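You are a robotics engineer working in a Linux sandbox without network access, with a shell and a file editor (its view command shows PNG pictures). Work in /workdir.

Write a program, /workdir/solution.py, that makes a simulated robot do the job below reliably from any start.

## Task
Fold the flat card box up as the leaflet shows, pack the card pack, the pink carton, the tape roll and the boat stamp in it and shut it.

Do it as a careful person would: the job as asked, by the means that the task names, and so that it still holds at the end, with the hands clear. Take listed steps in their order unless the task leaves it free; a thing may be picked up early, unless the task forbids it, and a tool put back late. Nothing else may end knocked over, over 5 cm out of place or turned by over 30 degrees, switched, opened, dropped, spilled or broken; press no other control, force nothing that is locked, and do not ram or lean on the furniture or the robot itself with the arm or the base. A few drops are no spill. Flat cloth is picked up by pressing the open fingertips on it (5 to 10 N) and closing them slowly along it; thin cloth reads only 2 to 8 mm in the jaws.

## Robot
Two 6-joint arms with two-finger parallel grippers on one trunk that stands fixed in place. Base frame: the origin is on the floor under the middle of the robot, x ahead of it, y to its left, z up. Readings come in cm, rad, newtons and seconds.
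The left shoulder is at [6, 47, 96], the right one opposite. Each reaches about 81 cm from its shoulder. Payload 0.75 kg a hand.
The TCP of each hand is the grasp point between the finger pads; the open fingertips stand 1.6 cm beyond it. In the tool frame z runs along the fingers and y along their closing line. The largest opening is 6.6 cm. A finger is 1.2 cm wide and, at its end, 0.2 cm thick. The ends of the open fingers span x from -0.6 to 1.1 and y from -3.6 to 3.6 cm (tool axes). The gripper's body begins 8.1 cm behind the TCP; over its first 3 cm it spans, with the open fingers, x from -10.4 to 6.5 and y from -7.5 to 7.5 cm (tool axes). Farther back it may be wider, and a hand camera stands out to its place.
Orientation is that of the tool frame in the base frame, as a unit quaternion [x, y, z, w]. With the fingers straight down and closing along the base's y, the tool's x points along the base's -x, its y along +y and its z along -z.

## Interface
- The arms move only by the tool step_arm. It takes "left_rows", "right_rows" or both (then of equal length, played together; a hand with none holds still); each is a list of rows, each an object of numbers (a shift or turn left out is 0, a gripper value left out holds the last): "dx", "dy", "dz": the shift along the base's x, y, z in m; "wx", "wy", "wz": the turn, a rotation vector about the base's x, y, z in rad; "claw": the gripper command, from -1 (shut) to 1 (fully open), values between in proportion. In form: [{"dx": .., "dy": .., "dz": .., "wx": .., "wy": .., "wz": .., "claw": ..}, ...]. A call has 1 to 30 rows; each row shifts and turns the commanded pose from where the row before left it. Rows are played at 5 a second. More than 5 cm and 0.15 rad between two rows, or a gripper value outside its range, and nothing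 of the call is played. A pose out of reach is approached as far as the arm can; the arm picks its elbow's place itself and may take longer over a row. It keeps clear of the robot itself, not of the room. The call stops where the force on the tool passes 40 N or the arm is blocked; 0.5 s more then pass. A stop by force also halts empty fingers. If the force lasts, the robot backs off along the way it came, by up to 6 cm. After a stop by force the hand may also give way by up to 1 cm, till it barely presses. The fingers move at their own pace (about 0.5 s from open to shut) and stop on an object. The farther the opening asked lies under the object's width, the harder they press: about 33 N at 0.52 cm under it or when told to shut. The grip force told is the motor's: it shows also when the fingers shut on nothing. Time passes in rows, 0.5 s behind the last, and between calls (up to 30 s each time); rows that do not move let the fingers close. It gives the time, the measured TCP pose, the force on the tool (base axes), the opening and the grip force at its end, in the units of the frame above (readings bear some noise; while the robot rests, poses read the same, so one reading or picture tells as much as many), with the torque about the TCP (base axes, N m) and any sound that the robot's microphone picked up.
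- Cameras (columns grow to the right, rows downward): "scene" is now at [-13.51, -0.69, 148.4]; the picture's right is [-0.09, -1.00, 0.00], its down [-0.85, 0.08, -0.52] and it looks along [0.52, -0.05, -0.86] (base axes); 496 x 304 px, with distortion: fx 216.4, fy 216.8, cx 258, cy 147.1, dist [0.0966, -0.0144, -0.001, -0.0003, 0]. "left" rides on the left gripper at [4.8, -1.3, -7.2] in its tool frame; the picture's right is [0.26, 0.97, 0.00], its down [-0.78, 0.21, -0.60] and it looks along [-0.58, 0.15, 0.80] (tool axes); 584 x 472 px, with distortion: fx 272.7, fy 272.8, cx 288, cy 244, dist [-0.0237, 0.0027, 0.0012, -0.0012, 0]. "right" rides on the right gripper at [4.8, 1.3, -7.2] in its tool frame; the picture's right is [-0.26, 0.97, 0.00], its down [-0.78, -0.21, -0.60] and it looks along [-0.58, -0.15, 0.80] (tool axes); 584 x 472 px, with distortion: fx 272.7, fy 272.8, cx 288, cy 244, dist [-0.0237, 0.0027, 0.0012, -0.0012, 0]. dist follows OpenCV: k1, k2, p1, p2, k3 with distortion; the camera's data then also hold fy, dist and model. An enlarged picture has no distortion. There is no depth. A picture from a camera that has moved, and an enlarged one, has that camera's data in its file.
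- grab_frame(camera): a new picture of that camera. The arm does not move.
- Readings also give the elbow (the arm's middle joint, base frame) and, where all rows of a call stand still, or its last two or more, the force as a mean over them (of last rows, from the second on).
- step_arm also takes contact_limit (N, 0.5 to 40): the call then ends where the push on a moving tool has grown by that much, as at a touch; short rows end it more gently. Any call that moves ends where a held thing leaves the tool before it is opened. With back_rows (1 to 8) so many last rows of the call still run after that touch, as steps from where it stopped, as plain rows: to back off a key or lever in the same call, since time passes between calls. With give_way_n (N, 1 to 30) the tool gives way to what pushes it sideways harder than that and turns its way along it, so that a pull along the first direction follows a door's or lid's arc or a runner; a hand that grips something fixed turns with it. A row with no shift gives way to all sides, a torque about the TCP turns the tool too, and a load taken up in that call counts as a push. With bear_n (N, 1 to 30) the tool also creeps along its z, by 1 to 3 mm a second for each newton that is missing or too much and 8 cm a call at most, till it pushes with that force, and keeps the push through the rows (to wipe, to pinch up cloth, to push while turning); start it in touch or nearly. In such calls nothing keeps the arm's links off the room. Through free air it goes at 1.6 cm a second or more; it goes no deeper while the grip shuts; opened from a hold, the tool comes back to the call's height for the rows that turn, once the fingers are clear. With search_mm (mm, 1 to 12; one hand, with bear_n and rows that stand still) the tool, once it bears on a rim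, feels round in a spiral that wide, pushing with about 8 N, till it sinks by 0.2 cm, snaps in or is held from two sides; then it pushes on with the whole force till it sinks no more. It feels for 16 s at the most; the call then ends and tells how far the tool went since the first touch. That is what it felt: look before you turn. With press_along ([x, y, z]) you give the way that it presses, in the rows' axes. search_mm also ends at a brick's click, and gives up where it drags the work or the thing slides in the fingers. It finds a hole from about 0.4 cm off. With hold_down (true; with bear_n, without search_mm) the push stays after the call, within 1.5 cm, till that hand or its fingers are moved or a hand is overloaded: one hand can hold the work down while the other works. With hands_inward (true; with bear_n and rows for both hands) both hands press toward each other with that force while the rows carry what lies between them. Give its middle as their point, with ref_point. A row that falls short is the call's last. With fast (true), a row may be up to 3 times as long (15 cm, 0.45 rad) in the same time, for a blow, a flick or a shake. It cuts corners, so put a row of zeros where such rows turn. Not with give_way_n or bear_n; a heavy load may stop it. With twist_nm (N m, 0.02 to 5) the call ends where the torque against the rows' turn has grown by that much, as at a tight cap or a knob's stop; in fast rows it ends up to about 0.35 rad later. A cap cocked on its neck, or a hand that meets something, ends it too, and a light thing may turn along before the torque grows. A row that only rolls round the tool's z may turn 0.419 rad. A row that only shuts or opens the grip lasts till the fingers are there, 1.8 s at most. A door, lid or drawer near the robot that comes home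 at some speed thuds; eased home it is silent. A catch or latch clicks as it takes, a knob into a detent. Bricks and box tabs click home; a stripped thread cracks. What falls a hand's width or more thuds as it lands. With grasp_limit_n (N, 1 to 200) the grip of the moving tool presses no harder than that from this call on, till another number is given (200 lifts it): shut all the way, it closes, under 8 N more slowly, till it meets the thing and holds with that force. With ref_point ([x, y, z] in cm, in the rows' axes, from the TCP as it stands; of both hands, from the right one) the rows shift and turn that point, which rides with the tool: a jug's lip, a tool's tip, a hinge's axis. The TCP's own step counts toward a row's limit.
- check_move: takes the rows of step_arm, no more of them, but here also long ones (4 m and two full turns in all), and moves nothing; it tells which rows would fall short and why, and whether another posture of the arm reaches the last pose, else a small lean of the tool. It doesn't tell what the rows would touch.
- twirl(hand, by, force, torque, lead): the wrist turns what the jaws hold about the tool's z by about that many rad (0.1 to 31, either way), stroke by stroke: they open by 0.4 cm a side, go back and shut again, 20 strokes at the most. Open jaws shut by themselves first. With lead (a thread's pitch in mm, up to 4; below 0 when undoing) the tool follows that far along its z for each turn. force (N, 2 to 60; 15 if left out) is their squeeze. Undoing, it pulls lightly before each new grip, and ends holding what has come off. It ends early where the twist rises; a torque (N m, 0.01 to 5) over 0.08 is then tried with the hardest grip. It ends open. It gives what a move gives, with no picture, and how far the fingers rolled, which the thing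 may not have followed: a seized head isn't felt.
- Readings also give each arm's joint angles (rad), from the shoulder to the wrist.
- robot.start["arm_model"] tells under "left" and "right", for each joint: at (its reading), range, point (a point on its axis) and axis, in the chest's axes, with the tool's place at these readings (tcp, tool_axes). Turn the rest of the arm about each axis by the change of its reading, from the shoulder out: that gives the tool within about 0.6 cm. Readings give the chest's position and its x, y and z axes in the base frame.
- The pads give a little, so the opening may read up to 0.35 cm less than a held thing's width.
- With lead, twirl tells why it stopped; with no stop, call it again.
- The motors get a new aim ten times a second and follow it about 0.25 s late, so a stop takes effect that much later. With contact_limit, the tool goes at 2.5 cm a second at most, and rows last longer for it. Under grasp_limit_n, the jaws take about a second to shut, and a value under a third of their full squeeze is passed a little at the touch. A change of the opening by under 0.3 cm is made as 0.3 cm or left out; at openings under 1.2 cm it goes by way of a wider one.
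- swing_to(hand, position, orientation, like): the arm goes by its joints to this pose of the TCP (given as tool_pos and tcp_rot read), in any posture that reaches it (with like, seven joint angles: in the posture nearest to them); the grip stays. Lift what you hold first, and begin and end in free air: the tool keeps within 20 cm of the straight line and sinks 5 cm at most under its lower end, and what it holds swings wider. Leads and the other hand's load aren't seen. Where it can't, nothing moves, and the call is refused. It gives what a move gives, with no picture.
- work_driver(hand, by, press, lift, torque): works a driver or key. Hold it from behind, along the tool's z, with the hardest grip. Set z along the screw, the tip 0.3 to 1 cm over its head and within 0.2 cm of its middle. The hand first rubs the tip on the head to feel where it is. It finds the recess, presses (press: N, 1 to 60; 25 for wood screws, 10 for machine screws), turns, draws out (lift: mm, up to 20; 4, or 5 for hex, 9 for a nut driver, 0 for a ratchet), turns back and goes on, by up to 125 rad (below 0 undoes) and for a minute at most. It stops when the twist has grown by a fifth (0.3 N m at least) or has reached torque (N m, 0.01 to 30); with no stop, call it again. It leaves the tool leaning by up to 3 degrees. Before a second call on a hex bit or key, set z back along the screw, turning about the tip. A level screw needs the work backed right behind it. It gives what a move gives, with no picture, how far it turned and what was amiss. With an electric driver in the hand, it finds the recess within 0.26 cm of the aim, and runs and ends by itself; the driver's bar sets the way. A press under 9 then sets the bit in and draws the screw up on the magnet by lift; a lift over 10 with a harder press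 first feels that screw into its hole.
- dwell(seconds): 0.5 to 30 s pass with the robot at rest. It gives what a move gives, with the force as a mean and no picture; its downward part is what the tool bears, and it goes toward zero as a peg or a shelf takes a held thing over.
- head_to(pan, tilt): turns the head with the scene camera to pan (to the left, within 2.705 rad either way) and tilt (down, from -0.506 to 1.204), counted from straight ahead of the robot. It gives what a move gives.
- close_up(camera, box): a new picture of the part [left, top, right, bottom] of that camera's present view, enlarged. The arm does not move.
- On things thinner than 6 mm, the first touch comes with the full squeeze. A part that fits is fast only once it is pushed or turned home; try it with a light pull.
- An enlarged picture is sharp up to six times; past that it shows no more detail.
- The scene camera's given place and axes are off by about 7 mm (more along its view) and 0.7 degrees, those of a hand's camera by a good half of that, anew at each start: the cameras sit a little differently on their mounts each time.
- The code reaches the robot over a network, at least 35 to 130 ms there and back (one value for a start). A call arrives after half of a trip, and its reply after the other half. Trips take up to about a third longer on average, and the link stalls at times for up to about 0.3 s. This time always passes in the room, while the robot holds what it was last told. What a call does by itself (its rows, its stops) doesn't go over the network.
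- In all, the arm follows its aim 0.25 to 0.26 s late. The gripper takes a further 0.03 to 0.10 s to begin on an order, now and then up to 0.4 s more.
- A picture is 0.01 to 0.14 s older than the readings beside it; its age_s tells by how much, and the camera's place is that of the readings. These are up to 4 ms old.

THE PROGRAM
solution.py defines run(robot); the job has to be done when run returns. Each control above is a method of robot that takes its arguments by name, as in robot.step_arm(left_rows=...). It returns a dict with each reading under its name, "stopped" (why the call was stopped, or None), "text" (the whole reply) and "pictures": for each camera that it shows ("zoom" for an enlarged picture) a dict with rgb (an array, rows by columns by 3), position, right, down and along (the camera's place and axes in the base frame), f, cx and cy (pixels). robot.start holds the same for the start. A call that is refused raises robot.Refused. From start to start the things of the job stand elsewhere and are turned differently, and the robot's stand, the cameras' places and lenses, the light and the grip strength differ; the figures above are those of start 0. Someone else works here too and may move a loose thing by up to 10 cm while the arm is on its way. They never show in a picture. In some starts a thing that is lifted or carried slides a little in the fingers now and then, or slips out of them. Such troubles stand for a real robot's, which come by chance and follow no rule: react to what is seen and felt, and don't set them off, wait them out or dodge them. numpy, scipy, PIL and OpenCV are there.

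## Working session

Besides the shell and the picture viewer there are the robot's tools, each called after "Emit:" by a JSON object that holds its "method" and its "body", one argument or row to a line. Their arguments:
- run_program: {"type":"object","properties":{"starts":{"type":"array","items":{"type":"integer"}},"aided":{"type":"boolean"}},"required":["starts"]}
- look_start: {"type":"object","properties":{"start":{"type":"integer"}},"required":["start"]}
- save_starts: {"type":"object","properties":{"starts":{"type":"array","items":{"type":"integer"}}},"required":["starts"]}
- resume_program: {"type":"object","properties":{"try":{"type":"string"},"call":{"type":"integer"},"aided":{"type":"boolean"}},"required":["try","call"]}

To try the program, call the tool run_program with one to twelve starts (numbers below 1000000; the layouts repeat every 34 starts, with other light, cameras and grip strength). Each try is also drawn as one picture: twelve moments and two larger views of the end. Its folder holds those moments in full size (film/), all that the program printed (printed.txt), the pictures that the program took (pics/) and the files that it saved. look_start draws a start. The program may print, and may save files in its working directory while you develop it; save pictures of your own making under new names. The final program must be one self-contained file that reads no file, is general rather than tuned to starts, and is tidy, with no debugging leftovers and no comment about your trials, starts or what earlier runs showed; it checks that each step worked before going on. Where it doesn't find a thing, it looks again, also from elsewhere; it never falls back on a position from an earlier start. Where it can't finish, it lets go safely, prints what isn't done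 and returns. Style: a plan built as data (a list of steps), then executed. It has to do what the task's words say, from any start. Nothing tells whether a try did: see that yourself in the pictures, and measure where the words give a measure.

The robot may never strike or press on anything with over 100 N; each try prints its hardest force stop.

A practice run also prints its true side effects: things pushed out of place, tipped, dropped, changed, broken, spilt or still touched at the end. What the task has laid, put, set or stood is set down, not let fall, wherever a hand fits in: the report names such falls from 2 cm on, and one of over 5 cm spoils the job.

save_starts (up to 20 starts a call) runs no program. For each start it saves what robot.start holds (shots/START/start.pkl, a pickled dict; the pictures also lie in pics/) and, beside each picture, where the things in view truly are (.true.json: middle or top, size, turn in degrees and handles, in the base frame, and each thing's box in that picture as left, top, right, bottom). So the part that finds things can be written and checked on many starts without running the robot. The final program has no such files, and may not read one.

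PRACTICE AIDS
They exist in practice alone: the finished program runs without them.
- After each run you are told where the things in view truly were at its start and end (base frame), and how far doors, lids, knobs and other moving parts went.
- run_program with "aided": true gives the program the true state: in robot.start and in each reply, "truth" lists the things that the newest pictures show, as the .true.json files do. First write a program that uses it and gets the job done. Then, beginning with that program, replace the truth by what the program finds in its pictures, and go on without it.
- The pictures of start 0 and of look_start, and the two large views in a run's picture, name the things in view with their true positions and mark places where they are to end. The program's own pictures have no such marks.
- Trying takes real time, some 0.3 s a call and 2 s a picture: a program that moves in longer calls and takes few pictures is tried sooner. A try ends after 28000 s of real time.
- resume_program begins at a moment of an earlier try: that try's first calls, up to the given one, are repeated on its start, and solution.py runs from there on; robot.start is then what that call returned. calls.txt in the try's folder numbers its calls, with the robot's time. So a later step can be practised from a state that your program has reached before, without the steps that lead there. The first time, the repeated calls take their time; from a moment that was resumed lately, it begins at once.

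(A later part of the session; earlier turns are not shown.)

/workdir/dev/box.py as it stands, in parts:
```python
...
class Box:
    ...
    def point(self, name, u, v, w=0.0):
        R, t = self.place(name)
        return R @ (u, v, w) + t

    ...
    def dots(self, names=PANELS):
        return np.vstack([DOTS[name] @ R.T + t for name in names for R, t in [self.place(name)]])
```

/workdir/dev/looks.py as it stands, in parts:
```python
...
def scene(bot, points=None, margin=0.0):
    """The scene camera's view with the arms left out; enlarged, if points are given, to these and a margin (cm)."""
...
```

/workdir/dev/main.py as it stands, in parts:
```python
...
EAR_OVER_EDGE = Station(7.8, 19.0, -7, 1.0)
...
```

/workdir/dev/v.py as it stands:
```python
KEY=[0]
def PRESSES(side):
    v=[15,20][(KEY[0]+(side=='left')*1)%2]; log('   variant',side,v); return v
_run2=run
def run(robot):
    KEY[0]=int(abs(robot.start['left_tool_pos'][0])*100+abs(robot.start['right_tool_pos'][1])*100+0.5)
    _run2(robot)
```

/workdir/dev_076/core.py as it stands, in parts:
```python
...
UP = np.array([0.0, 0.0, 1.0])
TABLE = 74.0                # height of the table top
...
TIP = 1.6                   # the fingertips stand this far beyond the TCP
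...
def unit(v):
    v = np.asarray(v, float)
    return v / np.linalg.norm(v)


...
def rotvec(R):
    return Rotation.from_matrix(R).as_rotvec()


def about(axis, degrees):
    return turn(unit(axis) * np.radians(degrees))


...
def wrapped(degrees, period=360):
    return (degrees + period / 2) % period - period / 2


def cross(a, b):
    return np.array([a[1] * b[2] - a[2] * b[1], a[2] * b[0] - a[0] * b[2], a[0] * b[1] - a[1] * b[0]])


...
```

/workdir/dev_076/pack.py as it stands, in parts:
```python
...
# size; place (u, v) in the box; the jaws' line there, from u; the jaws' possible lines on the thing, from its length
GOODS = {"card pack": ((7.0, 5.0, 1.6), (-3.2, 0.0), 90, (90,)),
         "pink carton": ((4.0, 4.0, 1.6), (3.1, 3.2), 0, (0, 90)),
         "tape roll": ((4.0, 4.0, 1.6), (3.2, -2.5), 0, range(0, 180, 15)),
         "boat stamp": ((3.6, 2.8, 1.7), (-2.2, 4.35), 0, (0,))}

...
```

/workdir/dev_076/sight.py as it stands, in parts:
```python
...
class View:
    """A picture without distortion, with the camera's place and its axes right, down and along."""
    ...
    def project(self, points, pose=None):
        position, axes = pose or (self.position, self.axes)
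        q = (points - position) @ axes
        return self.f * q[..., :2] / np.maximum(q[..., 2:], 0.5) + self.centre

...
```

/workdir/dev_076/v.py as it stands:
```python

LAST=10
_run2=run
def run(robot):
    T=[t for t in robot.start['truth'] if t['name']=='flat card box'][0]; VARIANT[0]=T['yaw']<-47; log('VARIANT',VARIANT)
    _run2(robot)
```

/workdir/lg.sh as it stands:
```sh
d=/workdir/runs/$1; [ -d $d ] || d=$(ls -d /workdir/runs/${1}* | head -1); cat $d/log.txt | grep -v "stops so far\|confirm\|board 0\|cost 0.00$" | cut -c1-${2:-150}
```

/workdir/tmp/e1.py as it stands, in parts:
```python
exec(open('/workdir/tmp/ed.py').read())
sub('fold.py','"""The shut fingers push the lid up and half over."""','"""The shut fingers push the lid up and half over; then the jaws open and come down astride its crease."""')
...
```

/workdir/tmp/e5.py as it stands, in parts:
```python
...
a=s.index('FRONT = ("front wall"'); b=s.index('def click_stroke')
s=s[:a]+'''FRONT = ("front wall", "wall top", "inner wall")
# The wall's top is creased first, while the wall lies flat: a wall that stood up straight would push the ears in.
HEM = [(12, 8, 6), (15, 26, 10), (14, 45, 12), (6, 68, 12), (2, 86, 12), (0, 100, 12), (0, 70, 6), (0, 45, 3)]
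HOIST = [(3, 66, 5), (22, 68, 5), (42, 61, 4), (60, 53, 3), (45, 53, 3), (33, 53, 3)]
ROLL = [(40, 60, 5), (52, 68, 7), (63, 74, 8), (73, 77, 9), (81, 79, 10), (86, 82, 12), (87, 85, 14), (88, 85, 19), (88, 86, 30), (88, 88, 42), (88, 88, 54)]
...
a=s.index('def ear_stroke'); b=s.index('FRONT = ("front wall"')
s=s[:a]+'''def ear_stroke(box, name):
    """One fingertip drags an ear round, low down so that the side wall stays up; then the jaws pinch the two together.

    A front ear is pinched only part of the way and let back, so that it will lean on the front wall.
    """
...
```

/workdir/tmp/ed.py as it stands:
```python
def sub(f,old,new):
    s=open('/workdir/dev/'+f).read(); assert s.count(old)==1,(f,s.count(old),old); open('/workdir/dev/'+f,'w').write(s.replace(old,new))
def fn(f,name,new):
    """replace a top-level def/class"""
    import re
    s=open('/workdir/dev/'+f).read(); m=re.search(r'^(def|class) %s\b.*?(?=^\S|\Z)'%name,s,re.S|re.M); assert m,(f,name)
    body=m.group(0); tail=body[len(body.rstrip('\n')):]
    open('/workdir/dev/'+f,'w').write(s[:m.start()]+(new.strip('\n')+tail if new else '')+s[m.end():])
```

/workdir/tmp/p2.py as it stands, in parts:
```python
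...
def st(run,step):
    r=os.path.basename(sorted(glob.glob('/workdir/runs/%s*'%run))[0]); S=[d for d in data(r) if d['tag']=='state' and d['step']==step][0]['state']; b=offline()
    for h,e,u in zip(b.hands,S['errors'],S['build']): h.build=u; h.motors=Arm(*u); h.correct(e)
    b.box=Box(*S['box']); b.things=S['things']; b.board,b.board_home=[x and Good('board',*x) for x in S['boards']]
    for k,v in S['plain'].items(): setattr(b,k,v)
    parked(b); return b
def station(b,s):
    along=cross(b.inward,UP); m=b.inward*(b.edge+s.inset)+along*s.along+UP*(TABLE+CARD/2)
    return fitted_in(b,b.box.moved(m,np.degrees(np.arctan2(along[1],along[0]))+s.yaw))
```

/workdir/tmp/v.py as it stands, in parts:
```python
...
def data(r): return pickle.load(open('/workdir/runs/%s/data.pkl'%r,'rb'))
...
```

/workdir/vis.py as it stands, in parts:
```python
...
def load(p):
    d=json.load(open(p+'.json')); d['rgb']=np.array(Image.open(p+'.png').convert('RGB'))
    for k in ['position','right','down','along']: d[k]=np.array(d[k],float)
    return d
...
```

View /workdir/runs/082_start0/pics/1212_zoom.png

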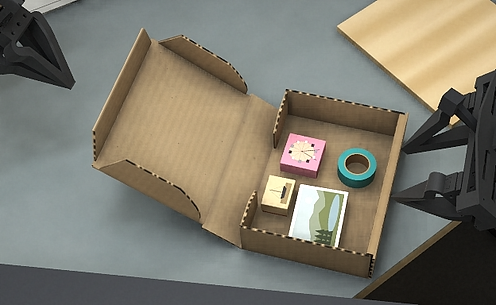

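```bash
cd /workdir; cat > tmp/g9.py <<'EOF'
exec(open('/workdir/tmp/v.py').read())
r=sys.argv[1]; a,b=int(sys.argv[2]),int(sys.argv[3]); last=None; prev=''
for d in data(r):
    if d['tag'] in('move',) and a<=d['n']<=b:
        T=d['truth']; B=T['flat card box']; R=about(UP,B['yaw']); G=lambda p:np.round((np.array(p)-B['centre'])@R,1)
        s=' '.join('%s %s'%(n[:4],G(T[n]['centre'])) for n in GOODS if n in T and np.linalg.norm(np.array(T[n]['centre'])-B['centre'])<11)
        h=list(d['hands'].values())[0]; p,A=h['pose']
        line='%d %s tips %s %s z%s'%(d['n'],list(d['hands'])[0][0],*[G(p+A@(0,k*h['w']/2,TIP)) for k in (-1,1)],np.round(A[:,2]@R,2))
        if (p+A[:,2]*TIP)[2]<77.5 and np.abs(G(p)[:2]).max()<9: print(line,s)
EOF
python3 tmp/g9.py 078_start0 1000 1141; python3 tmp/g9.py 078_start3 900 1039
```

```text
1022 r tips [-3.7 -2.3  2.9] [-3.7  2.6  3. ] z[ 0.  0. -1.] card [-3.5  0.1  3.3]
1023 r tips [-3.6 -2.3  2.8] [-3.6  2.6  2.8] z[ 0.  0. -1.] card [-3.5  0.1  3.1]
1024 r tips [-3.5 -2.4  2.1] [-3.5  2.5  2.1] z[-0.  0. -1.] card [-3.3 -0.1  2.4]
1025 r tips [-3.5 -2.6  1.3] [-3.5  2.3  1.2] z[-0.   -0.01 -1.  ] card [-3.3 -0.2  1.6]
1026 r tips [-3.5 -2.5  0.8] [-3.5  2.4  0.8] z[-0. -0. -1.] card [-3.3 -0.1  1.2]
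1027 r tips [-3.5 -2.5  0.6] [-3.5  2.4  0.6] z[-0. -0. -1.] card [-3.3 -0.1  1. ]
1028 r tips [-3.5 -2.9  0.4] [-3.5  2.8  0.3] z[-0. -0. -1.] card [-3.3 -0.1  1. ]
1049 r tips [4.6 3.5 3.2] [0.7 3.6 3.2] z[-0.    0.35 -0.94] card [-3.3 -0.2  1. ] pink [2.9 3.4 3.4]
1050 r tips [4.7 3.4 2.9] [0.8 3.3 2.9] z[-0.    0.34 -0.94] card [-3.3 -0.2  1. ] pink [3.  3.2 3. ]
1051 r tips [4.6 3.2 2.1] [0.7 3.2 2.1] z[-0.    0.33 -0.94] card [-3.3 -0.2  1. ] pink [3.  3.  2.3]
1052 r tips [4.6 3.1 1.4] [0.8 3.1 1.4] z[-0.    0.33 -0.94] card [-3.3 -0.2  1. ] pink [3.  3.  1.6]
1053 r tips [4.7 3.2 1. ] [0.8 3.2 1. ] z[-0.    0.33 -0.94] card [-3.3 -0.2  1. ] pink [3.1 3.  1.2]
1054 r tips [4.7 3.2 0.8] [0.8 3.2 0.8] z[-0.    0.33 -0.94] card [-3.3 -0.1  1. ] pink [3.1 3.1 1. ]
1055 r tips [5.2 3.  0.6] [0.5 3.  0.6] z[-0.    0.33 -0.94] card [-4.2 -0.4  1. ] pink [3.1 3.  1. ]
1077 r tips [ 1.1 -2.4  2.9] [ 4.9 -2.4  2.9] z[-0. -0. -1.] card [-4.2 -0.4  1. ] pink [3.1 3.  1. ] tape [ 3.3 -2.6  3.3]
1078 r tips [ 1.  -2.5  2.6] [ 4.9 -2.5  2.6] z[ 0. -0. -1.] card [-4.2 -0.4  1. ] pink [3.1 3.  1. ] tape [ 3.2 -2.7  3. ]
1079 r tips [ 1.  -2.6  2.6] [ 4.8 -2.5  2.6] z[-0. -0. -1.] card [-4.2 -0.4  1. ] pink [3.1 3.  1. ] tape [ 3.2 -2.7  3. ]
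1080 r tips [ 1.1 -2.4  3.1] [ 4.9 -2.4  3.1] z[ 0.  0. -1.] card [-4.2 -0.4  1. ] pink [3.1 3.  1. ] tape [ 3.3 -2.6  3.5]
1081 r tips [ 0.9 -2.5  2.7] [ 4.7 -2.4  2.7] z[-0.  0. -1.] card [-4.2 -0.4  1. ] pink [3.1 3.  1. ] tape [ 3.1 -2.7  3.1]
1082 r tips [ 0.9 -2.3  2.2] [ 4.7 -2.2  2.2] z[ 0.    0.01 -1.  ] card [-4.2 -0.4  1. ] pink [3.1 3.  1. ] tape [ 3.1 -2.4  2.6]
1083 r tips [ 0.8 -2.5  1.2] [ 4.6 -2.5  1.2] z[-0. -0. -1.] card [-4.2 -0.4  1. ] pink [3.1 3.  1. ] tape [ 3.1 -2.8  1.6]
1084 r tips [ 0.8 -2.6  0.6] [ 4.6 -2.6  0.6] z[-0.01 -0.01 -1.  ] card [-4.2 -0.4  1. ] pink [3.1 3.  1. ] tape [ 3.  -2.9  1. ]
1085 r tips [ 0.8 -2.5  0.6] [ 4.6 -2.5  0.6] z[-0. -0. -1.] card [-4.2 -0.4  1. ] pink [3.1 3.  1. ] tape [ 3.  -2.8  1. ]
1086 r tips [ 0.3 -2.5  0.6] [ 5.  -2.4  0.6] z[-0.  0. -1.] card [-4.3 -0.4  1. ] pink [3.  3.1 1. ] tape [ 3.  -2.7  1. ]
1108 r tips [-4.4  4.4  2.9] [-0.9  4.4  2.9] z[-0.    0.17 -0.99] card [-4.3 -0.4  1. ] pink [3.  3.1 1. ] tape [ 3.  -2.7  1. ] boat [-2.3  4.3  3.3]
1109 r tips [-4.4  4.4  2.8] [-0.9  4.4  2.8] z[-0.    0.17 -0.99] card [-4.3 -0.4  1. ] pink [3.  3.1 1. ] tape [ 3.  -2.7  1. ] boat [-2.4  4.3  3.2]
1110 r tips [-4.4  4.5  2.2] [-0.9  4.6  2.2] z[ 0.    0.18 -0.98] card [-4.3 -0.4  1. ] pink [3.  3.1 1. ] tape [ 3.  -2.7  1. ] boat [-2.4  4.4  2.6]
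1111 r tips [-4.5  4.4  1.4] [-1.   4.4  1.5] z[ 0.    0.17 -0.99] card [-4.3 -0.4  1. ] pink [3.  3.1 1. ] tape [ 3.  -2.7  1. ] boat [-2.5  4.3  1.9]
1112 r tips [-4.5  4.5  1.1] [-1.   4.5  1.1] z[ 0.    0.18 -0.98] card [-4.3 -0.4  1. ] pink [3.  3.1 1. ] tape [ 3.  -2.7  1. ] boat [-2.5  4.4  1.5]
1113 r tips [-4.6  4.4  0.6] [-1.1  4.4  0.6] z[ 0.    0.17 -0.99] card [-4.3 -0.4  1. ] pink [3.  3.1 1. ] tape [ 3.  -2.7  1. ] boat [-2.5  4.3  1. ]
1114 r tips [-5.   4.4  0.5] [-0.7  4.4  0.5] z[ 0.    0.17 -0.99] card [-4.3 -0.4  1. ] pink [3.  3.1 1. ] tape [ 3.  -2.7  1. ] boat [-2.5  4.3  1. ]
914 r tips [-2.8 -2.1  2.7] [-2.8  2.7  2.8] z[ 0.  0. -1.] card [-3.3  0.1  3.3]
915 r tips [-2.8 -2.2  2.7] [-2.8  2.7  2.7] z[-0. -0. -1.] card [-3.4  0.1  3.2]
916 r tips [-2.6 -2.3  2. ] [-2.6  2.6  2. ] z[-0. -0. -1.] card [-3.2 -0.   2.6]
917 r tips [-2.5 -2.3  1.3] [-2.6  2.5  1.3] z[-0. -0. -1.] card [-3.1 -0.   1.9]
918 r tips [-2.5 -2.4  0.8] [-2.6  2.5  0.7] z[ 0.   -0.01 -1.  ] card [-3.1 -0.1  1.3]
919 r tips [-2.5 -2.5  0.5] [-2.6  2.4  0.4] z[ 0.   -0.01 -1.  ] card [-3.1 -0.2  1. ]
920 r tips [-2.5 -2.9  0.3] [-2.6  2.8  0.3] z[-0.   -0.01 -1.  ] card [-3.1 -0.2  1. ]
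943 r tips [5.8 3.5 3.2] [1.9 3.5 3.2] z[ 0.01  0.34 -0.94] card [-3.  -0.2  1. ] pink [3.5 2.9 3.5]
944 r tips [5.6 3.4 2.6] [1.7 3.4 2.6] z[-0.01  0.34 -0.94] card [-3.  -0.2  1. ] pink [3.2 2.8 2.9]
945 r tips [5.7 3.8 3.2] [1.8 3.7 3.2] z[-0.    0.35 -0.94] card [-3.  -0.2  1. ] pink [3.3 3.2 3.5]
946 r tips [5.6 3.8 3.3] [1.7 3.8 3.3] z[-0.    0.35 -0.94] card [-3.  -0.2  1. ] pink [3.2 3.2 3.6]
947 r tips [5.4 3.3 2.6] [1.5 3.3 2.6] z[-0.01  0.32 -0.95] card [-3.  -0.2  1. ] pink [3.  2.8 2.9]
948 r tips [5.5 3.8 2.4] [1.6 3.7 2.4] z[-0.    0.35 -0.94] card [-3.  -0.2  1. ] pink [3.1 3.1 2.6]
949 r tips [5.5 3.7 1.7] [1.7 3.7 1.7] z[-0.    0.35 -0.94] card [-3.  -0.2  1. ] pink [3.2 3.1 2. ]
950 r tips [5.5 3.7 1. ] [1.6 3.6 1. ] z[-0.    0.34 -0.94] card [-3.  -0.2  1. ] pink [3.1 3.  1.3]
951 r tips [5.7 3.6 0.7] [1.8 3.6 0.7] z[-0.    0.34 -0.94] card [-3.  -0.2  1. ] pink [3.3 3.1 1. ]
952 r tips [6.1 3.8 0.7] [1.4 3.8 0.7] z[-0.    0.35 -0.94] card [-4.  -0.4  1. ] pink [3.3 3.1 1. ]
976 r tips [ 2.1 -2.   3. ] [ 5.9 -2.   3. ] z[-0.  0. -1.] card [-4.  -0.4  1. ] pink [3.3 3.1 1. ] tape [ 3.5 -2.3  3.7]
977 r tips [ 1.8 -2.3  2.5] [ 5.6 -2.3  2.5] z[ 0.01 -0.01 -1.  ] card [-4.  -0.4  1. ] pink [3.3 3.1 1. ] tape [ 3.2 -2.4  3.2]
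978 r tips [ 1.8 -2.2  2.7] [ 5.6 -2.1  2.7] z[ 0.    0.01 -1.  ] card [-4.  -0.4  1. ] pink [3.3 3.1 1. ] tape [ 3.2 -2.3  3.4]
979 r tips [ 1.8 -2.4  2. ] [ 5.6 -2.4  2. ] z[-0.01 -0.01 -1.  ] card [-4.  -0.4  1. ] pink [3.3 3.1 1. ] tape [ 3.2 -2.6  2.7]
980 r tips [ 1.8 -2.2  1.5] [ 5.6 -2.2  1.5] z[-0.  0. -1.] card [-4.  -0.4  1. ] pink [3.3 3.1 1. ] tape [ 3.3 -2.4  2.2]
981 r tips [ 1.8 -2.4  0.9] [ 5.6 -2.3  0.9] z[-0. -0. -1.] card [-4.  -0.4  1. ] pink [3.3 3.1 1. ] tape [ 3.3 -2.5  1.6]
982 r tips [ 1.8 -2.5  0.4] [ 5.5 -2.5  0.4] z[-0.01 -0.01 -1.  ] card [-4.  -0.4  1. ] pink [3.3 3.1 1. ] tape [ 3.2 -2.7  1. ]
983 r tips [ 1.3 -2.6  0.3] [ 6.  -2.6  0.3] z[-0.01 -0.01 -1.  ] card [-4.  -0.4  1. ] pink [3.3 3.1 1. ] tape [ 3.2 -2.7  1. ]
1008 r tips [-3.1  4.9  3.4] [0.4 4.9 3.4] z[ 0.    0.34 -0.94] card [-4.  -0.5  1. ] pink [3.2 2.9 1. ] tape [ 3.1 -2.8  1. ] boat [-1.8  4.5  3.9]
1009 r tips [-3.5  4.5  2.7] [0.  4.5 2.6] z[-0.01  0.34 -0.94] card [-4.  -0.5  1. ] pink [3.2 2.9 1. ] tape [ 3.1 -2.8  1. ] boat [-2.2  4.1  3.1]
1010 r tips [-3.5  4.6  3.1] [0.  4.6 3.2] z[ 0.    0.34 -0.94] card [-4.  -0.5  1. ] pink [3.2 2.9 1. ] tape [ 3.1 -2.8  1. ] boat [-2.2  4.2  3.6]
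1011 r tips [-3.5  4.9  2.3] [-0.   4.9  2.3] z[-0.    0.35 -0.94] card [-4.  -0.5  1. ] pink [3.2 2.9 1. ] tape [ 3.1 -2.8  1. ] boat [-2.2  4.5  2.8]
1012 r tips [-3.5  5.   2. ] [0. 5. 2.] z[-0.    0.36 -0.93] card [-4.  -0.5  1. ] pink [3.2 2.9 1. ] tape [ 3.1 -2.8  1. ] boat [-2.2  4.6  2.4]
1013 r tips [-3.5  4.9  1.3] [-0.   4.9  1.3] z[-0.    0.35 -0.94] card [-4.  -0.5  1. ] pink [3.2 2.9 1. ] tape [ 3.1 -2.8  1. ] boat [-2.2  4.5  1.7]
1014 r tips [-3.5  4.9  0.9] [-0.   4.9  0.9] z[-0.    0.35 -0.94] card [-4.  -0.5  1. ] pink [3.2 2.9 1. ] tape [ 3.1 -2.8  1. ] boat [-2.2  4.5  1.4]
1015 r tips [-3.9  5.   1. ] [0.4 5.  1. ] z[-0.    0.35 -0.94] card [-4.  -0.5  1. ] pink [3.2 2.9 1. ] tape [ 3.1 -2.8  1. ] boat [-2.2  4.5  1. ]
```

```bash
cd /workdir; cat > tmp/e9.py <<'EOF'
exec(open('/workdir/tmp/ed.py').read())
sub('pack.py','(-3.2, 0.0), 90','(-3.2, -0.6), 90')
sub('pack.py','(3.1, 3.2), 0','(3.4, 3.5), 0')
sub('pack.py','(3.2, -2.5), 0','(3.9, -2.0), 0')
sub('pack.py','(-2.2, 4.35), 0','(-2.6, 4.1), 0')
EOF
python3 tmp/e9.py; ls shots | sort -n | tr '\n' ' '; cat > tmp/a1.py <<'EOF'
import json,glob,os,numpy as np
for s in sorted(map(int,os.listdir('/workdir/shots'))):
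    T={}
    for f in glob.glob(f'/workdir/shots/{s}/**/*.true.json',recursive=True):
        d=json.load(open(f)); d=d if isinstance(d,list) else d.get('things',d.get('truth'))
        for t in d: T[t['name']]=t
    g=lambda n:(' %s(%.0f,%.0f,%d)'%(n[:5],*T[n]['centre'][:2],T[n].get('yaw',0)) if n in T and 'centre' in T[n] else ' %s?'%n[:5])
    print(s,g('flat card box'),g('goods board'),g('card box leaflet'),[ '%s(%.0f,%.0f)'%(n[:12],*T[n]['centre'][:2]) for n in T if not n.startswith(('flat card','goods b','card','pink','tape','boat')) and 'centre' in T[n]])
EOF
python3 tmp/a1.py | cut -c1-200
```

```text
0 1 2 3 4 5 6 7 8 9 10 11 12 13 14 15 16 17 18 19 20 21 22 23 24 25 26 27 28 29 30 31 32 33 0  flat (35,13,-33)  goods?  card ? []
1  flat (37,12,-44)  goods(58,-10,-47)  card ? []
2  flat (37,12,-53)  goods(58,-8,-59)  card ? []
3  flat (37,12,-45)  goods?  card ? []
4  flat (38,10,-24)  goods?  card ? []
5  flat (38,11,-38)  goods?  card ? []
6  flat (36,13,-64)  goods?  card ? []
7  flat (34,13,-50)  goods?  card ? []
8  flat (37,10,-38)  goods(56,-8,-58)  card ? []
9  flat (36,10,-53)  goods?  card ? []
10  flat (29,26,-50)  goods(49,2,-61)  card ? []
11  flat (35,13,-50)  goods?  card ? []
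12  flat (37,12,-21)  goods?  card ? []
13  flat (36,13,-48)  goods?  card ? []
14  flat (37,11,-45)  goods(57,-7,-53)  card ? []
15  flat (37,11,-49)  goods(57,-11,-18)  card ? []
16  flat (38,11,-40)  goods?  card ? []
17  flat (34,14,-49)  goods?  card ? []
18  flat (34,15,-60)  goods?  card ? []
19  flat (38,11,-45)  goods?  card ? []
20  flat (34,14,-45)  goods?  card ? []
21  flat (36,13,-41)  goods?  card ? []
22  flat (36,12,-32)  goods?  card ? []
23  flat (36,14,-55)  goods?  card ? []
24  flat (34,14,-44)  goods(57,-11,-51)  card ? []
25  flat (36,13,-54)  goods?  card ? []
26  flat (37,12,-33)  goods?  card ? []
27  flat (34,14,-21)  goods?  card ? []
28  flat (38,12,-42)  goods?  card ? []
29  flat (37,10,-44)  goods(57,-9,-57)  card ? []
30  flat (28,27,-41)  goods(49,2,-74)  card ? []
31  flat (37,10,-29)  goods?  card ? []
32  flat (34,15,-32)  goods?  card ? []
33  flat (35,12,-28)  goods?  card ? []
```

```bash
cd /workdir; ./lg.sh 078_start10 | head -30; ./lg.sh 078_start30 | head -20; cat tmp/p2.py; cat tmp/t4.py; cat tmp/t7.py
```

```text
   blank [28.07 26.7  74.14] -49.155860049879784 0.7757419414556352
   calib 13 13 [ 1.05 -0.7   0.26]
   calib 16 16 [-0.14 -0.26 -0.57]
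   calib 16 16 [-0.06 -0.07 -0.17]
STEP lift the right side 53
  bring [32.48  5.94] -52 cost 0.02
   KEY 62 right hand out of reach, approached as f row 2 (row 2: the arm would meet the robot's body; short by 1.5 cm and 0.0 rad)
  TROUBLE the right hand was stopped
  look 78 0.71 [28.9 25.7] -50 err [-0.3  0. ] 0 rs:1 ls:2
  bring [32.48  5.94] -52 cost 0.02
   KEY 88 right hand out of reach, approached as f row 2 (row 2: the arm would meet the robot's body; short by 0.8 cm and 0.0 rad)
  TROUBLE the right hand was stopped
  look 104 0.71 [28.9 25.7] -50 err [-0.3 -0. ] 0 rs:1 ls:2
  bring [32.48  5.94] -52 cost 0.02
   KEY 115 right hand out of reach, approached as f row 1 (row 1: the arm would meet the robot's body; short by 0.8 cm and 0.0 rad)
  TROUBLE the right hand was stopped
  look 131 0.71 [28.9 25.7] -50 err [-0.3  0. ] 0 rs:1 ls:2
  bring [32.48  5.94] -52 cost 0.02
   KEY 142 right hand out of reach, approached as f row 1 (row 1: the arm would meet the robot's body; short by 0.7 cm and 0.0 rad)
  TROUBLE the right hand was stopped
  look 158 0.71 [28.9 25.7] -50 err [-0.3 -0. ] 0 rs:1 ls:1
  bring [32.48  5.94] -52 cost 0.02
   KEY 169 right hand out of reach, approached as f row 1 (row 1: the arm would meet the robot's body; short by 0.7 cm and 0.0 rad)
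  TROUBLE the right hand was stopped
  look 185 0.70 [28.9 25.7] -50 err [-0.3 -0. ] 0 rs:1 ls:2
  bring [32.48  5.94] -52 cost 0.02
   KEY 195 right hand out of reach, approached as f row 2 (row 2: the arm would meet the robot's body; short by 0.9 cm and 0.0 rad)
  TROUBLE the right hand was stopped
  look 211 0.70 [28.9 25.7] -50 err [-0.3 -0. ] 0 rs:1 ls:2
  bring [32.48  5.94] -52 cost 0.02
   blank [27.55 27.74 74.14] -40.78896810964991 0.7707525872086223
   KEY 14 left hand out of reach, approached as fa row 19 (row 19: the arm would meet the robot's body; short by 0.3 cm and 0.017 rad)
   calib 13 13 [-0.08 -0.24 -0.07]
   calib 15 15 [-0.03 -0.02 -0.06]
   calib 15 15 [-0. -0. -0.]
STEP lift the right side 52
  bring [32.55  6.01] -52 cost 0.02
  TROUBLE the right arm can't get to [30. 23. 80.]
  look 76 0.71 [27.4 27.5] -41 err [-0.5  0.1] 0 rs:0 ls:0
  bring [32.55  6.01] -52 cost 0.02
  TROUBLE the right arm can't get to [30. 23. 79.]
  look 101 0.71 [27.4 27.5] -41 err [-0.5  0.1] 0 rs:0 ls:0
  bring [32.55  6.01] -52 cost 0.02
  TROUBLE the right arm can't get to [30. 23. 80.]
  look 126 0.71 [27.4 27.5] -41 err [-0.5  0.1] 0 rs:0 ls:-1
  bring [32.55  6.01] -52 cost 0.02
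  TROUBLE the right arm can't get to [30. 23. 80.]
  look 151 0.71 [27.4 27.5] -41 err [-0.5  0.1] 0 rs:1 ls:0
  bring [32.55  6.01] -52 cost 0.02
  TROUBLE the right arm can't get to [30. 23. 80.]
# offline bot from a saved state: st(run,step)
import os; os.environ['MODS']='core box sight calib room pack spot plan fold moves looks steps main'
exec(open('/workdir/tmp/l1.py').read())
def log(*a): print(*a)
def PRESSES(s): return 15
class Rb: pass
def offline(i=1):
    s,T=start(i); rb=Rb(); rb.start=dict(s); b=Bot(rb,s['arm_model']); return b
def put(h,pose):
    p,R=h.motors.pose(h.arm.joints(*pose[:2])); L=h.bot.last; L[h.side+'_tool_pos']=p; L[h.side+'_tcp_rot']=Rotation.from_matrix(R).as_quat(); h.restart()
def parked(b):
    for h in b.hands:
        away=unit((PARK[h.side]-WORK)*(1,1,0)); put(h,(PARK[h.side],leaning(cross(away,UP),away*36)))
def st(run,step):
    r=os.path.basename(sorted(glob.glob('/workdir/runs/%s*'%run))[0]); S=[d for d in data(r) if d['tag']=='state' and d['step']==step][0]['state']; b=offline()
    for h,e,u in zip(b.hands,S['errors'],S['build']): h.build=u; h.motors=Arm(*u); h.correct(e)
    b.box=Box(*S['box']); b.things=S['things']; b.board,b.board_home=[x and Good('board',*x) for x in S['boards']]
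    for k,v in S['plain'].items(): setattr(b,k,v)
    parked(b); return b
def station(b,s):
    along=cross(b.inward,UP); m=b.inward*(b.edge+s.inset)+along*s.along+UP*(TABLE+CARD/2)
    return fitted_in(b,b.box.moved(m,np.degrees(np.arctan2(along[1],along[0]))+s.yaw))
exec(open('/workdir/tmp/p2.py').read())
b=st(sys.argv[1],0); b.box=b.box.folded({'back wall':3})
for step in PLAN:
    if step.station:
        t=time.time(); box,c=best_stand(b,step); n=station(b,step.station); b.box=box; effort(b,step,box)
        print('%-38s %.1fs'%(step.what,time.time()-t),box.middle[:2],round(box.yaw),'(nominal)' if np.allclose(n.middle,box.middle) and abs(n.yaw-box.yaw)<1 else 'MOVED','%.1f'%leeway(b,box),'%.2f'%c,*CHOSE)
    b.box=b.box.folded(step.shapes[0])
exec(open('/workdir/tmp/p2.py').read())
WHY='joint deck table edge things body fingers'.split()
def diag(h,poses,keep):
    o=[]
    for p in poses:
        c,_=strain(h,p,keep); q=h.arm.joints(*p[:2]); j=np.argmin(np.minimum(q-Arm.LOW,Arm.HIGH-q))
        o.append('-' if c<0.15 else '%.1f%s'%(c,WHY[h.why]+(str(j)+':%.2f'%q[j] if h.why==0 else '')))
    return ' '.join(o)
if __name__=='__main__' and len(sys.argv)>1:
    b=st(sys.argv[1],8); b.box=b.box.folded({'right front ear':70,'left front ear':70}); box=station(b,FRONT_OVER_EDGE)
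    X=front_at(box,(0,53,3)); K=Keep([X],FRONT+('right front ear',))
    for s in ((0,0,1),(0,20,1),(4,20,1),(-4,20,1),(0,-20,1),(0,0,-1)): print(s,diag(b.right,hoist_stroke(X)(*s),K))
    X=front_at(box,(50,50,4)); K=Keep([X],FRONT+('right front ear',))
    for s in ((4,0,20,1),(4,0,20,-1)): print(s,diag(b.right,roll_stroke(X)(*s),K))
    b=st(sys.argv[1],6); X=station(b,ASKEW); K=Keep([X],('left front ear','left side'))
    for s in ((0,0,1),(10,0,1),(20,0,1),(0,10,1),(10,10,1)): print(s,diag(b.right,ear_stroke(X,'left front ear')(*s),K))
```

```bash
cd /workdir; ls runs/078_start10/pics | head -12; python3 - <<'EOF'
from PIL import Image
import glob
ims=[Image.open(sorted(glob.glob(f'/workdir/runs/078_start{s}/pics/*scene.png'))[1]) for s in (10,30,0)]
W=Image.new('RGB',(992,608*2+304))
W.paste(ims[0].resize((992,608)),(0,0)); W.paste(ims[1].resize((992,608)),(0,608)); W.paste(ims[2],(0,1216)); W.save('/workdir/tmp/a.png')
EOF
```

```text
000_left.json
000_left.png
000_right.json
000_right.png
000_scene.json
000_scene.png
007_scene.json
007_scene.png
008_zoom.json
008_zoom.png
009_scene.json
009_scene.png
```

View /workdir/tmp/a.png

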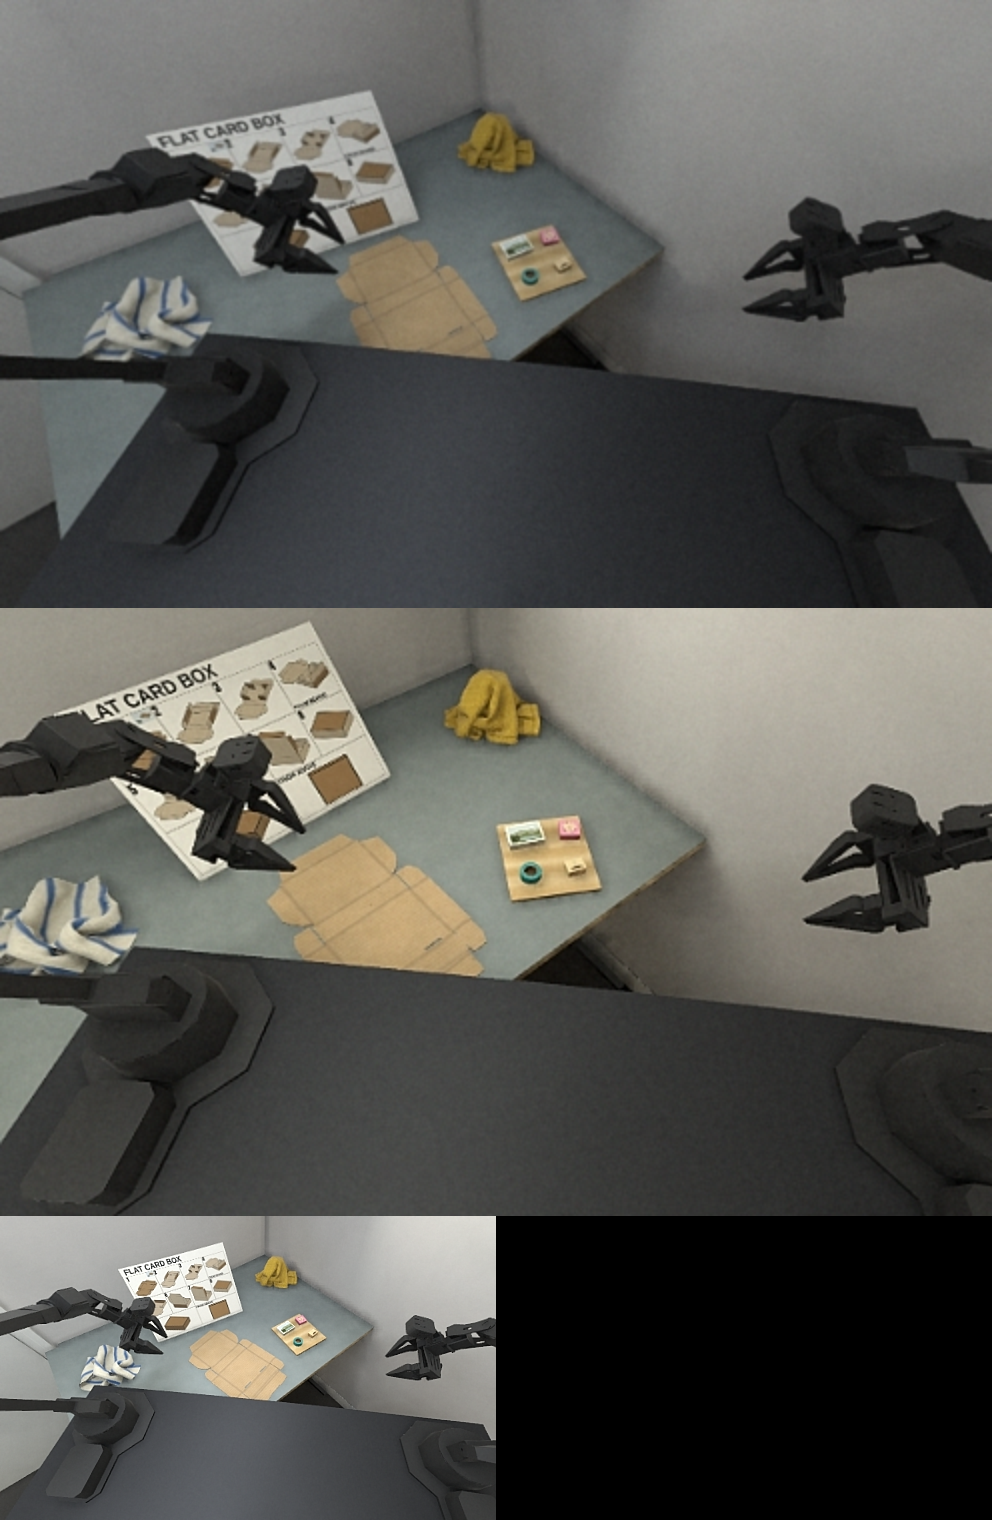

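```bash
cd /workdir; cat > tmp/a2.py <<'EOF'
exec(open('/workdir/tmp/p2.py').read())
from PIL import Image, ImageDraw
ims=[]
for s in (10,30):
    b=st('078_start%d'%s,0); print(b.inward,b.edge,b.box.middle,b.box.yaw,b.board.foot,b.board.yaw,np.degrees(np.arctan2(*b.inward[1::-1])))
    f=sorted(glob.glob(f'/workdir/runs/078_start{s}/pics/*scene.png'))[3]; j=json.load(open(f[:-3]+'json')); j['rgb']=np.array(Image.open(f).convert('RGB'))
    v=View(j); v.position, v.axes = v.position + b.scene_shift, b.scene_turn @ v.axes
    im=Image.fromarray(v.rgb.astype(np.uint8)).resize((992,608)); D=ImageDraw.Draw(im); al=cross(b.inward,UP)
    for p in v.project(np.array([b.inward*b.edge+al*t+UP*TABLE for t in range(-10,70,2)]))*2: D.ellipse([p[0]-1.5,p[1]-1.5,p[0]+1.5,p[1]+1.5],fill='red')
    for p in v.project(b.things[:-1])*2: D.point(list(p),fill='blue')
    for S,c in ((EAR_OVER_EDGE,'lime'),):
        for p in v.project(station(b,S).dots())*2: D.point(list(p),fill=c)
    ims.append(im)
W=Image.new('RGB',(992,1216)); W.paste(ims[0],(0,0)); W.paste(ims[1],(0,608)); W.save('/workdir/tmp/a.png')
EOF
python3 tmp/a2.py; python3 tmp/t4.py 078_start10 2>&1 | cut -c1-170
```

```text
[0.7  0.71 0.  ] 19.200000000000003 [28.92 25.67 74.14] -49.63714707527612 [48.75  2.   74.  ] 122 45.5
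[0.7  0.71 0.  ] 19.3 [27.44 27.48 74.14] -40.91945883729036 [48.5  2.  74. ] 106 45.5
lift the right side                    0.8s [32.48  5.94] -52 (nominal) -0.7 0.02 [0.   0.02 0.03] ((0, 1), (-6, 4, 0, 0, 135))
lift the left side                     4.1s [37.56  6.83] -50 MOVED -0.6 0.40 [0.3 0.1 0. ] ((-30, 1), (-10.4, 0, 15, 45, 270))
stand up the right side                1.1s [39.3  10.03] -54 (nominal) -0.7 0.33 [0.23 0.1  0.  ] ((3, 30, 25, 15, -1), (-3, 0, 15, 90, 135))
stand up the left side                 1.5s [34.3  17.03] -54 (nominal) 1.1 0.53 [0.23 0.3  0.  ] ((3, 30, 25, 15, 1), (3, -4, 30, 225, 45))
fold in the right front ear            5.2s [37.9  8.6] -54 MOVED -0.7 0.25 [0.2  0.05 0.  ] ((0, 10, 1), (-5, 10, 0, 0, 90))
fold in the left back ear              1.7s [34.3  17.03] -54 (nominal) 0.5 0.35 [0.2  0.15 0.  ] ((20, 0, -1), (5, -14, 15, 315, 45))
fold in the left front ear             1.2s [40.33 13.93] 42 (nominal) -0.8 0.51 [0.46 0.05 0.  ] ((0, 10, 1), (5, 10, 0, 0, 45))
fold in the right back ear             1.3s [40.33 13.93] 42 (nominal) -0.8 0.25 [0.   0.25 0.  ] ((0, 0, -1), (-5, -14, 15, 225, 0))
crease the front wall's top            0.9s [37.58  4.71] -22 (nominal) -0.7 0.09 [0.   0.07 0.1 ] ((4, 40, 20, 1), (-3, 0, 0, 0, 270))
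lift the front wall                    3.3s [36.18  3.29] -22 MOVED -0.8 0.55 [0.3  0.24 0.  ] ((-2, 25, 1), (-3, 2, 15, 135, 270))
stand up the front wall                0.9s [37.58  4.71] -22 (nominal) -0.7 0.10 [0.   0.1  0.03] ((4, 40, 20, 1), (0, 0, 15, 90, 135))
roll the front wall and lock its tabs  4.2s [37.58  4.71] -32 MOVED -0.8 0.38 [0.12 0.27 0.  ] ((4, 0, 20, 1), (0, 2, 30, 90, 180))
raise the back wall                    3.1s [39.92  3.81] -16 MOVED -0.8 0.36 [0.3  0.06 0.  ] ((-30, -1), (3, 0, -1))
bend the left lid wing                 1.7s [38.14  5.57] -16 (nominal) -0.8 0.51 [0.3  0.21 0.  ] ((1.7, -75, -1, 20), (-3, 0, 15, 225, 0))
bend the right lid wing                7.2s [38.14  5.57] -6 MOVED -0.7 0.50 [0.32 0.18 0.  ] ((-1.7, 75, -1, 20), (-3, 0, 15, 225, 0))
crease the left lid wing               1.7s [38.14  5.57] -16 (nominal) -0.8 0.37 [0.16 0.21 0.  ] ((1.7, -70, 1, 3.2, 0), (-3, 0, 15, 225, 0))
crease the right lid wing              1.7s [38.14  5.57] -16 (nominal) -0.8 0.37 [0.16 0.21 0.  ] ((-1.7, 70, -1, 3.2, 0), (-3, 0, 15, 225, 0))
bend the lid flap                      2.4s [38.14  5.57] -16 (nominal) -0.8 0.51 [0.23 0.21 0.25] ((3, 0, -1, -20), (-3, -2, 15, 225, 0))
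draw the board with the goods nearer   0.3s [38.14  5.57] -16 (nominal) -0.8 0.00 [0.23 0.21 0.25] ((3, 0, -1, -20), (-3, -2, 15, 225, 0))
pack the card pack                     0.3s [38.14  5.57] -16 (nominal) -0.8 0.00 [0.23 0.21 0.25] ((3, 0, -1, -20), (-3, -2, 15, 225, 0))
pack the pink carton                   0.3s [38.14  5.57] -16 (nominal) -0.8 0.00 [0.23 0.21 0.25] ((3, 0, -1, -20), (-3, -2, 15, 225, 0))
pack the tape roll                     0.3s [38.14  5.57] -16 (nominal) -0.8 0.00 [0.23 0.21 0.25] ((3, 0, -1, -20), (-3, -2, 15, 225, 0))
pack the boat stamp                    0.3s [38.14  5.57] -16 (nominal) -0.8 0.00 [0.23 0.21 0.25] ((3, 0, -1, -20), (-3, -2, 15, 225, 0))
shut the lid                           0.8s [38.14  5.57] -16 (nominal) -0.8 0.31 [0.   0.22 0.3 ] ((), (0, 26, 15, 1))
```

View /workdir/tmp/a.png

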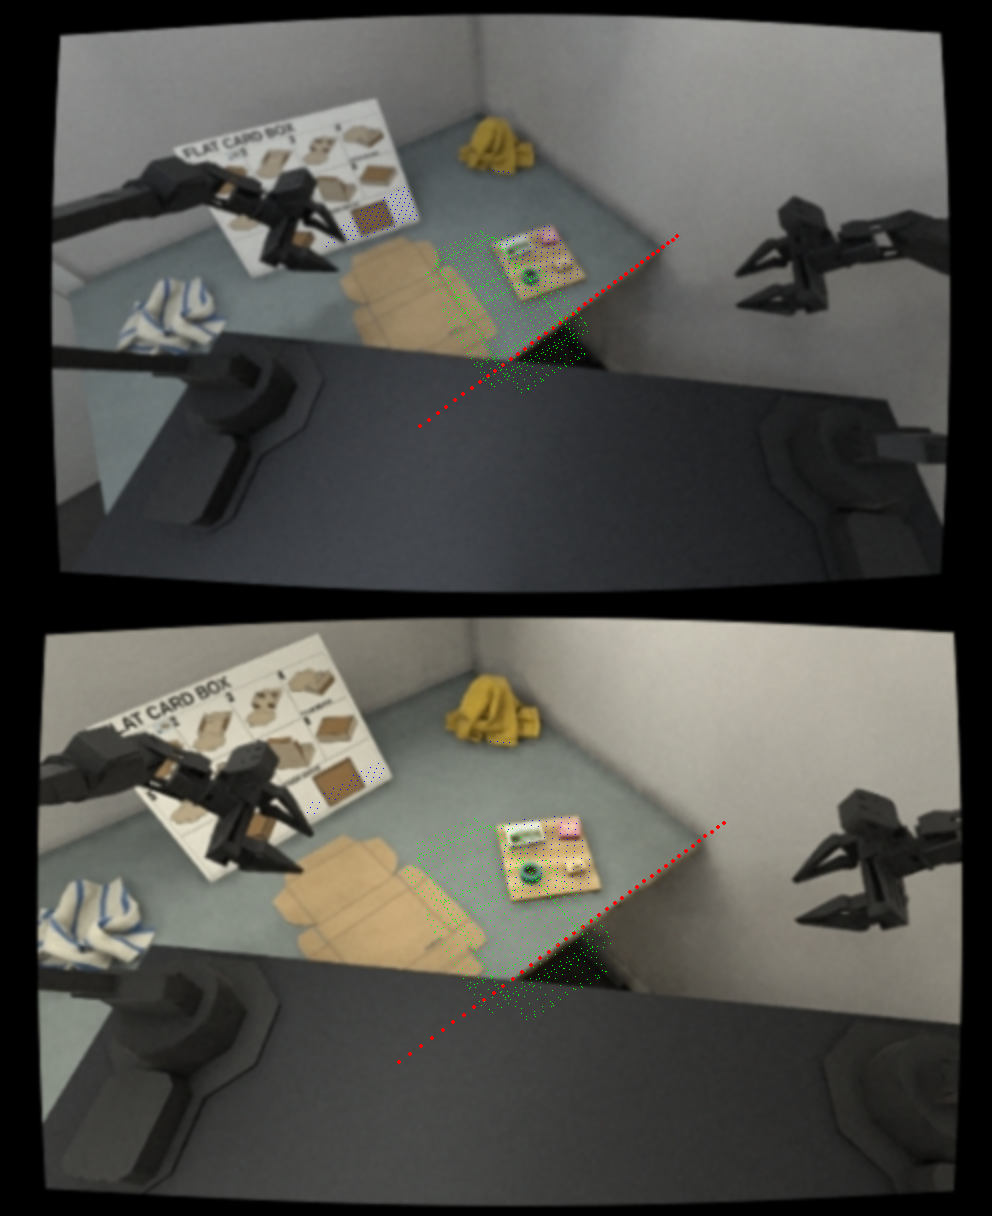

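```bash
cd /workdir; cat > tmp/a3.py <<'EOF'
exec(open('/workdir/tmp/v.py').read())
import glob
for r in sorted(glob.glob('/workdir/runs/07[4-8]_start*')):
    r=os.path.basename(r)
    try: D=[d for d in data(r) if d['tag']=='move' and 'goods board' in d['truth']]
    except Exception: continue
    seg=[]
    for a,b in zip(D,D[1:]):
        A,B=a['truth']['goods board'],b['truth']['goods board']
        sh=np.array(B['centre'])-A['centre']
        if np.linalg.norm(sh)>2.5 and 'right' in b['hands'] and 'right' in a['hands']:
            h=a['hands']['right']; p,R=h['pose']; o=[]
            for k in (-1,1):
                t=p+R@(0,k*h['w']/2,TIP); rr=(t-A['centre'])*(1,1,0); o.append('e%.1f l%.1f z%.2f'%(np.cross(rr,unit(sh))[2],rr@unit(sh),t[2]))
            p2,R2=b['hands']['right']['pose']
            print(r,b['n'],'d%.1f'%np.linalg.norm(sh),'turn %d'%wrapped(B['yaw']-A['yaw']),'hand %d'%np.degrees(rotvec(R2@R.T)[2]),*o,'s%.0f'%((B['centre'][0]+B['centre'][1])*.707))
EOF
python3 tmp/a3.py | head -60
```

```text
074_start1 920 d12.0 turn 2 hand 2 e0.2 l0.8 z75.21 e6.1 l1.5 z75.21 s22
074_start1 1058 d13.3 turn -1 hand -1 e3.4 l0.7 z74.92 e-2.6 l0.5 z74.93 s34
074_start12 924 d8.0 turn -2 hand 0 e-1.7 l-2.2 z75.67 e4.3 l-2.4 z75.66 s25
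074_start12 1080 d9.1 turn -3 hand 0 e3.2 l-0.4 z74.97 e-2.8 l0.3 z74.96 s33
074_start13 800 d9.2 turn -2 hand 0 e-0.5 l-0.2 z75.13 e1.5 l-0.1 z75.13 s24
074_start13 938 d11.1 turn 3 hand 2 e2.6 l-0.6 z74.85 e-3.4 l-0.2 z74.85 s34
074_start15 861 d8.0 turn 4 hand -2 e-3.2 l-0.4 z75.89 e2.7 l-1.0 z75.92 s25
074_start15 1014 d9.3 turn 4 hand 2 e3.3 l-0.4 z74.91 e-2.6 l0.5 z74.93 s33
074_start4 984 d17.5 turn -9 hand -5 e-2.1 l2.4 z75.70 e3.8 l1.2 z75.68 s23
074_start4 1127 d12.7 turn -3 hand 2 e2.6 l-0.6 z75.09 e-3.0 l1.4 z75.10 s34
074_start7 859 d8.7 turn 6 hand -1 e0.4 l1.5 z75.18 e6.4 l1.7 z75.18 s24
074_start7 997 d10.1 turn -1 hand 0 e2.8 l-0.4 z74.83 e-3.2 l0.0 z74.84 s33
074_start8 900 d10.0 turn 1 hand 1 e0.9 l-0.9 z75.29 e6.9 l-0.1 z75.30 s24
074_start8 1028 d11.6 turn 3 hand 0 e2.9 l-0.9 z74.99 e-3.1 l-0.6 z74.97 s35
078_start0 1000 d8.5 turn 5 hand 0 e1.0 l0.0 z75.26 e7.0 l0.6 z75.27 s25
078_start0 1131 d8.7 turn -5 hand 0 e3.0 l0.2 z74.88 e-3.0 l0.3 z74.89 s32
078_start16 980 d8.6 turn 5 hand 0 e-1.1 l0.1 z75.27 e4.8 l0.2 z75.27 s25
078_start16 1123 d9.3 turn 5 hand 1 e2.8 l0.9 z75.07 e-3.2 l1.1 z75.13 s32
078_start17 877 d9.3 turn -1 hand -1 e-2.8 l-0.4 z75.10 e3.1 l-0.9 z75.11 s23
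078_start17 1012 d10.5 turn 3 hand 2 e2.8 l-0.2 z74.83 e-3.2 l0.3 z74.82 s33
078_start3 891 d10.6 turn -2 hand 0 e-1.1 l-0.5 z75.33 e0.9 l-0.6 z75.33 s23
078_start3 1030 d11.8 turn 2 hand 1 e3.2 l-0.0 z75.05 e-2.7 l0.4 z75.03 s33
078_start5 869 d10.6 turn -5 hand 0 e-2.6 l-0.6 z75.39 e3.4 l-0.8 z75.36 s23
078_start5 1004 d12.4 turn -4 hand 0 e2.6 l0.0 z75.07 e-3.4 l0.0 z75.09 s34
078_start9 941 d9.0 turn -1 hand 0 e0.0 l0.2 z75.08 e6.0 l-0.3 z75.07 s23
078_start9 1079 d11.6 turn -2 hand 2 e3.3 l-1.0 z74.87 e-2.5 l0.7 z74.91 s33
```

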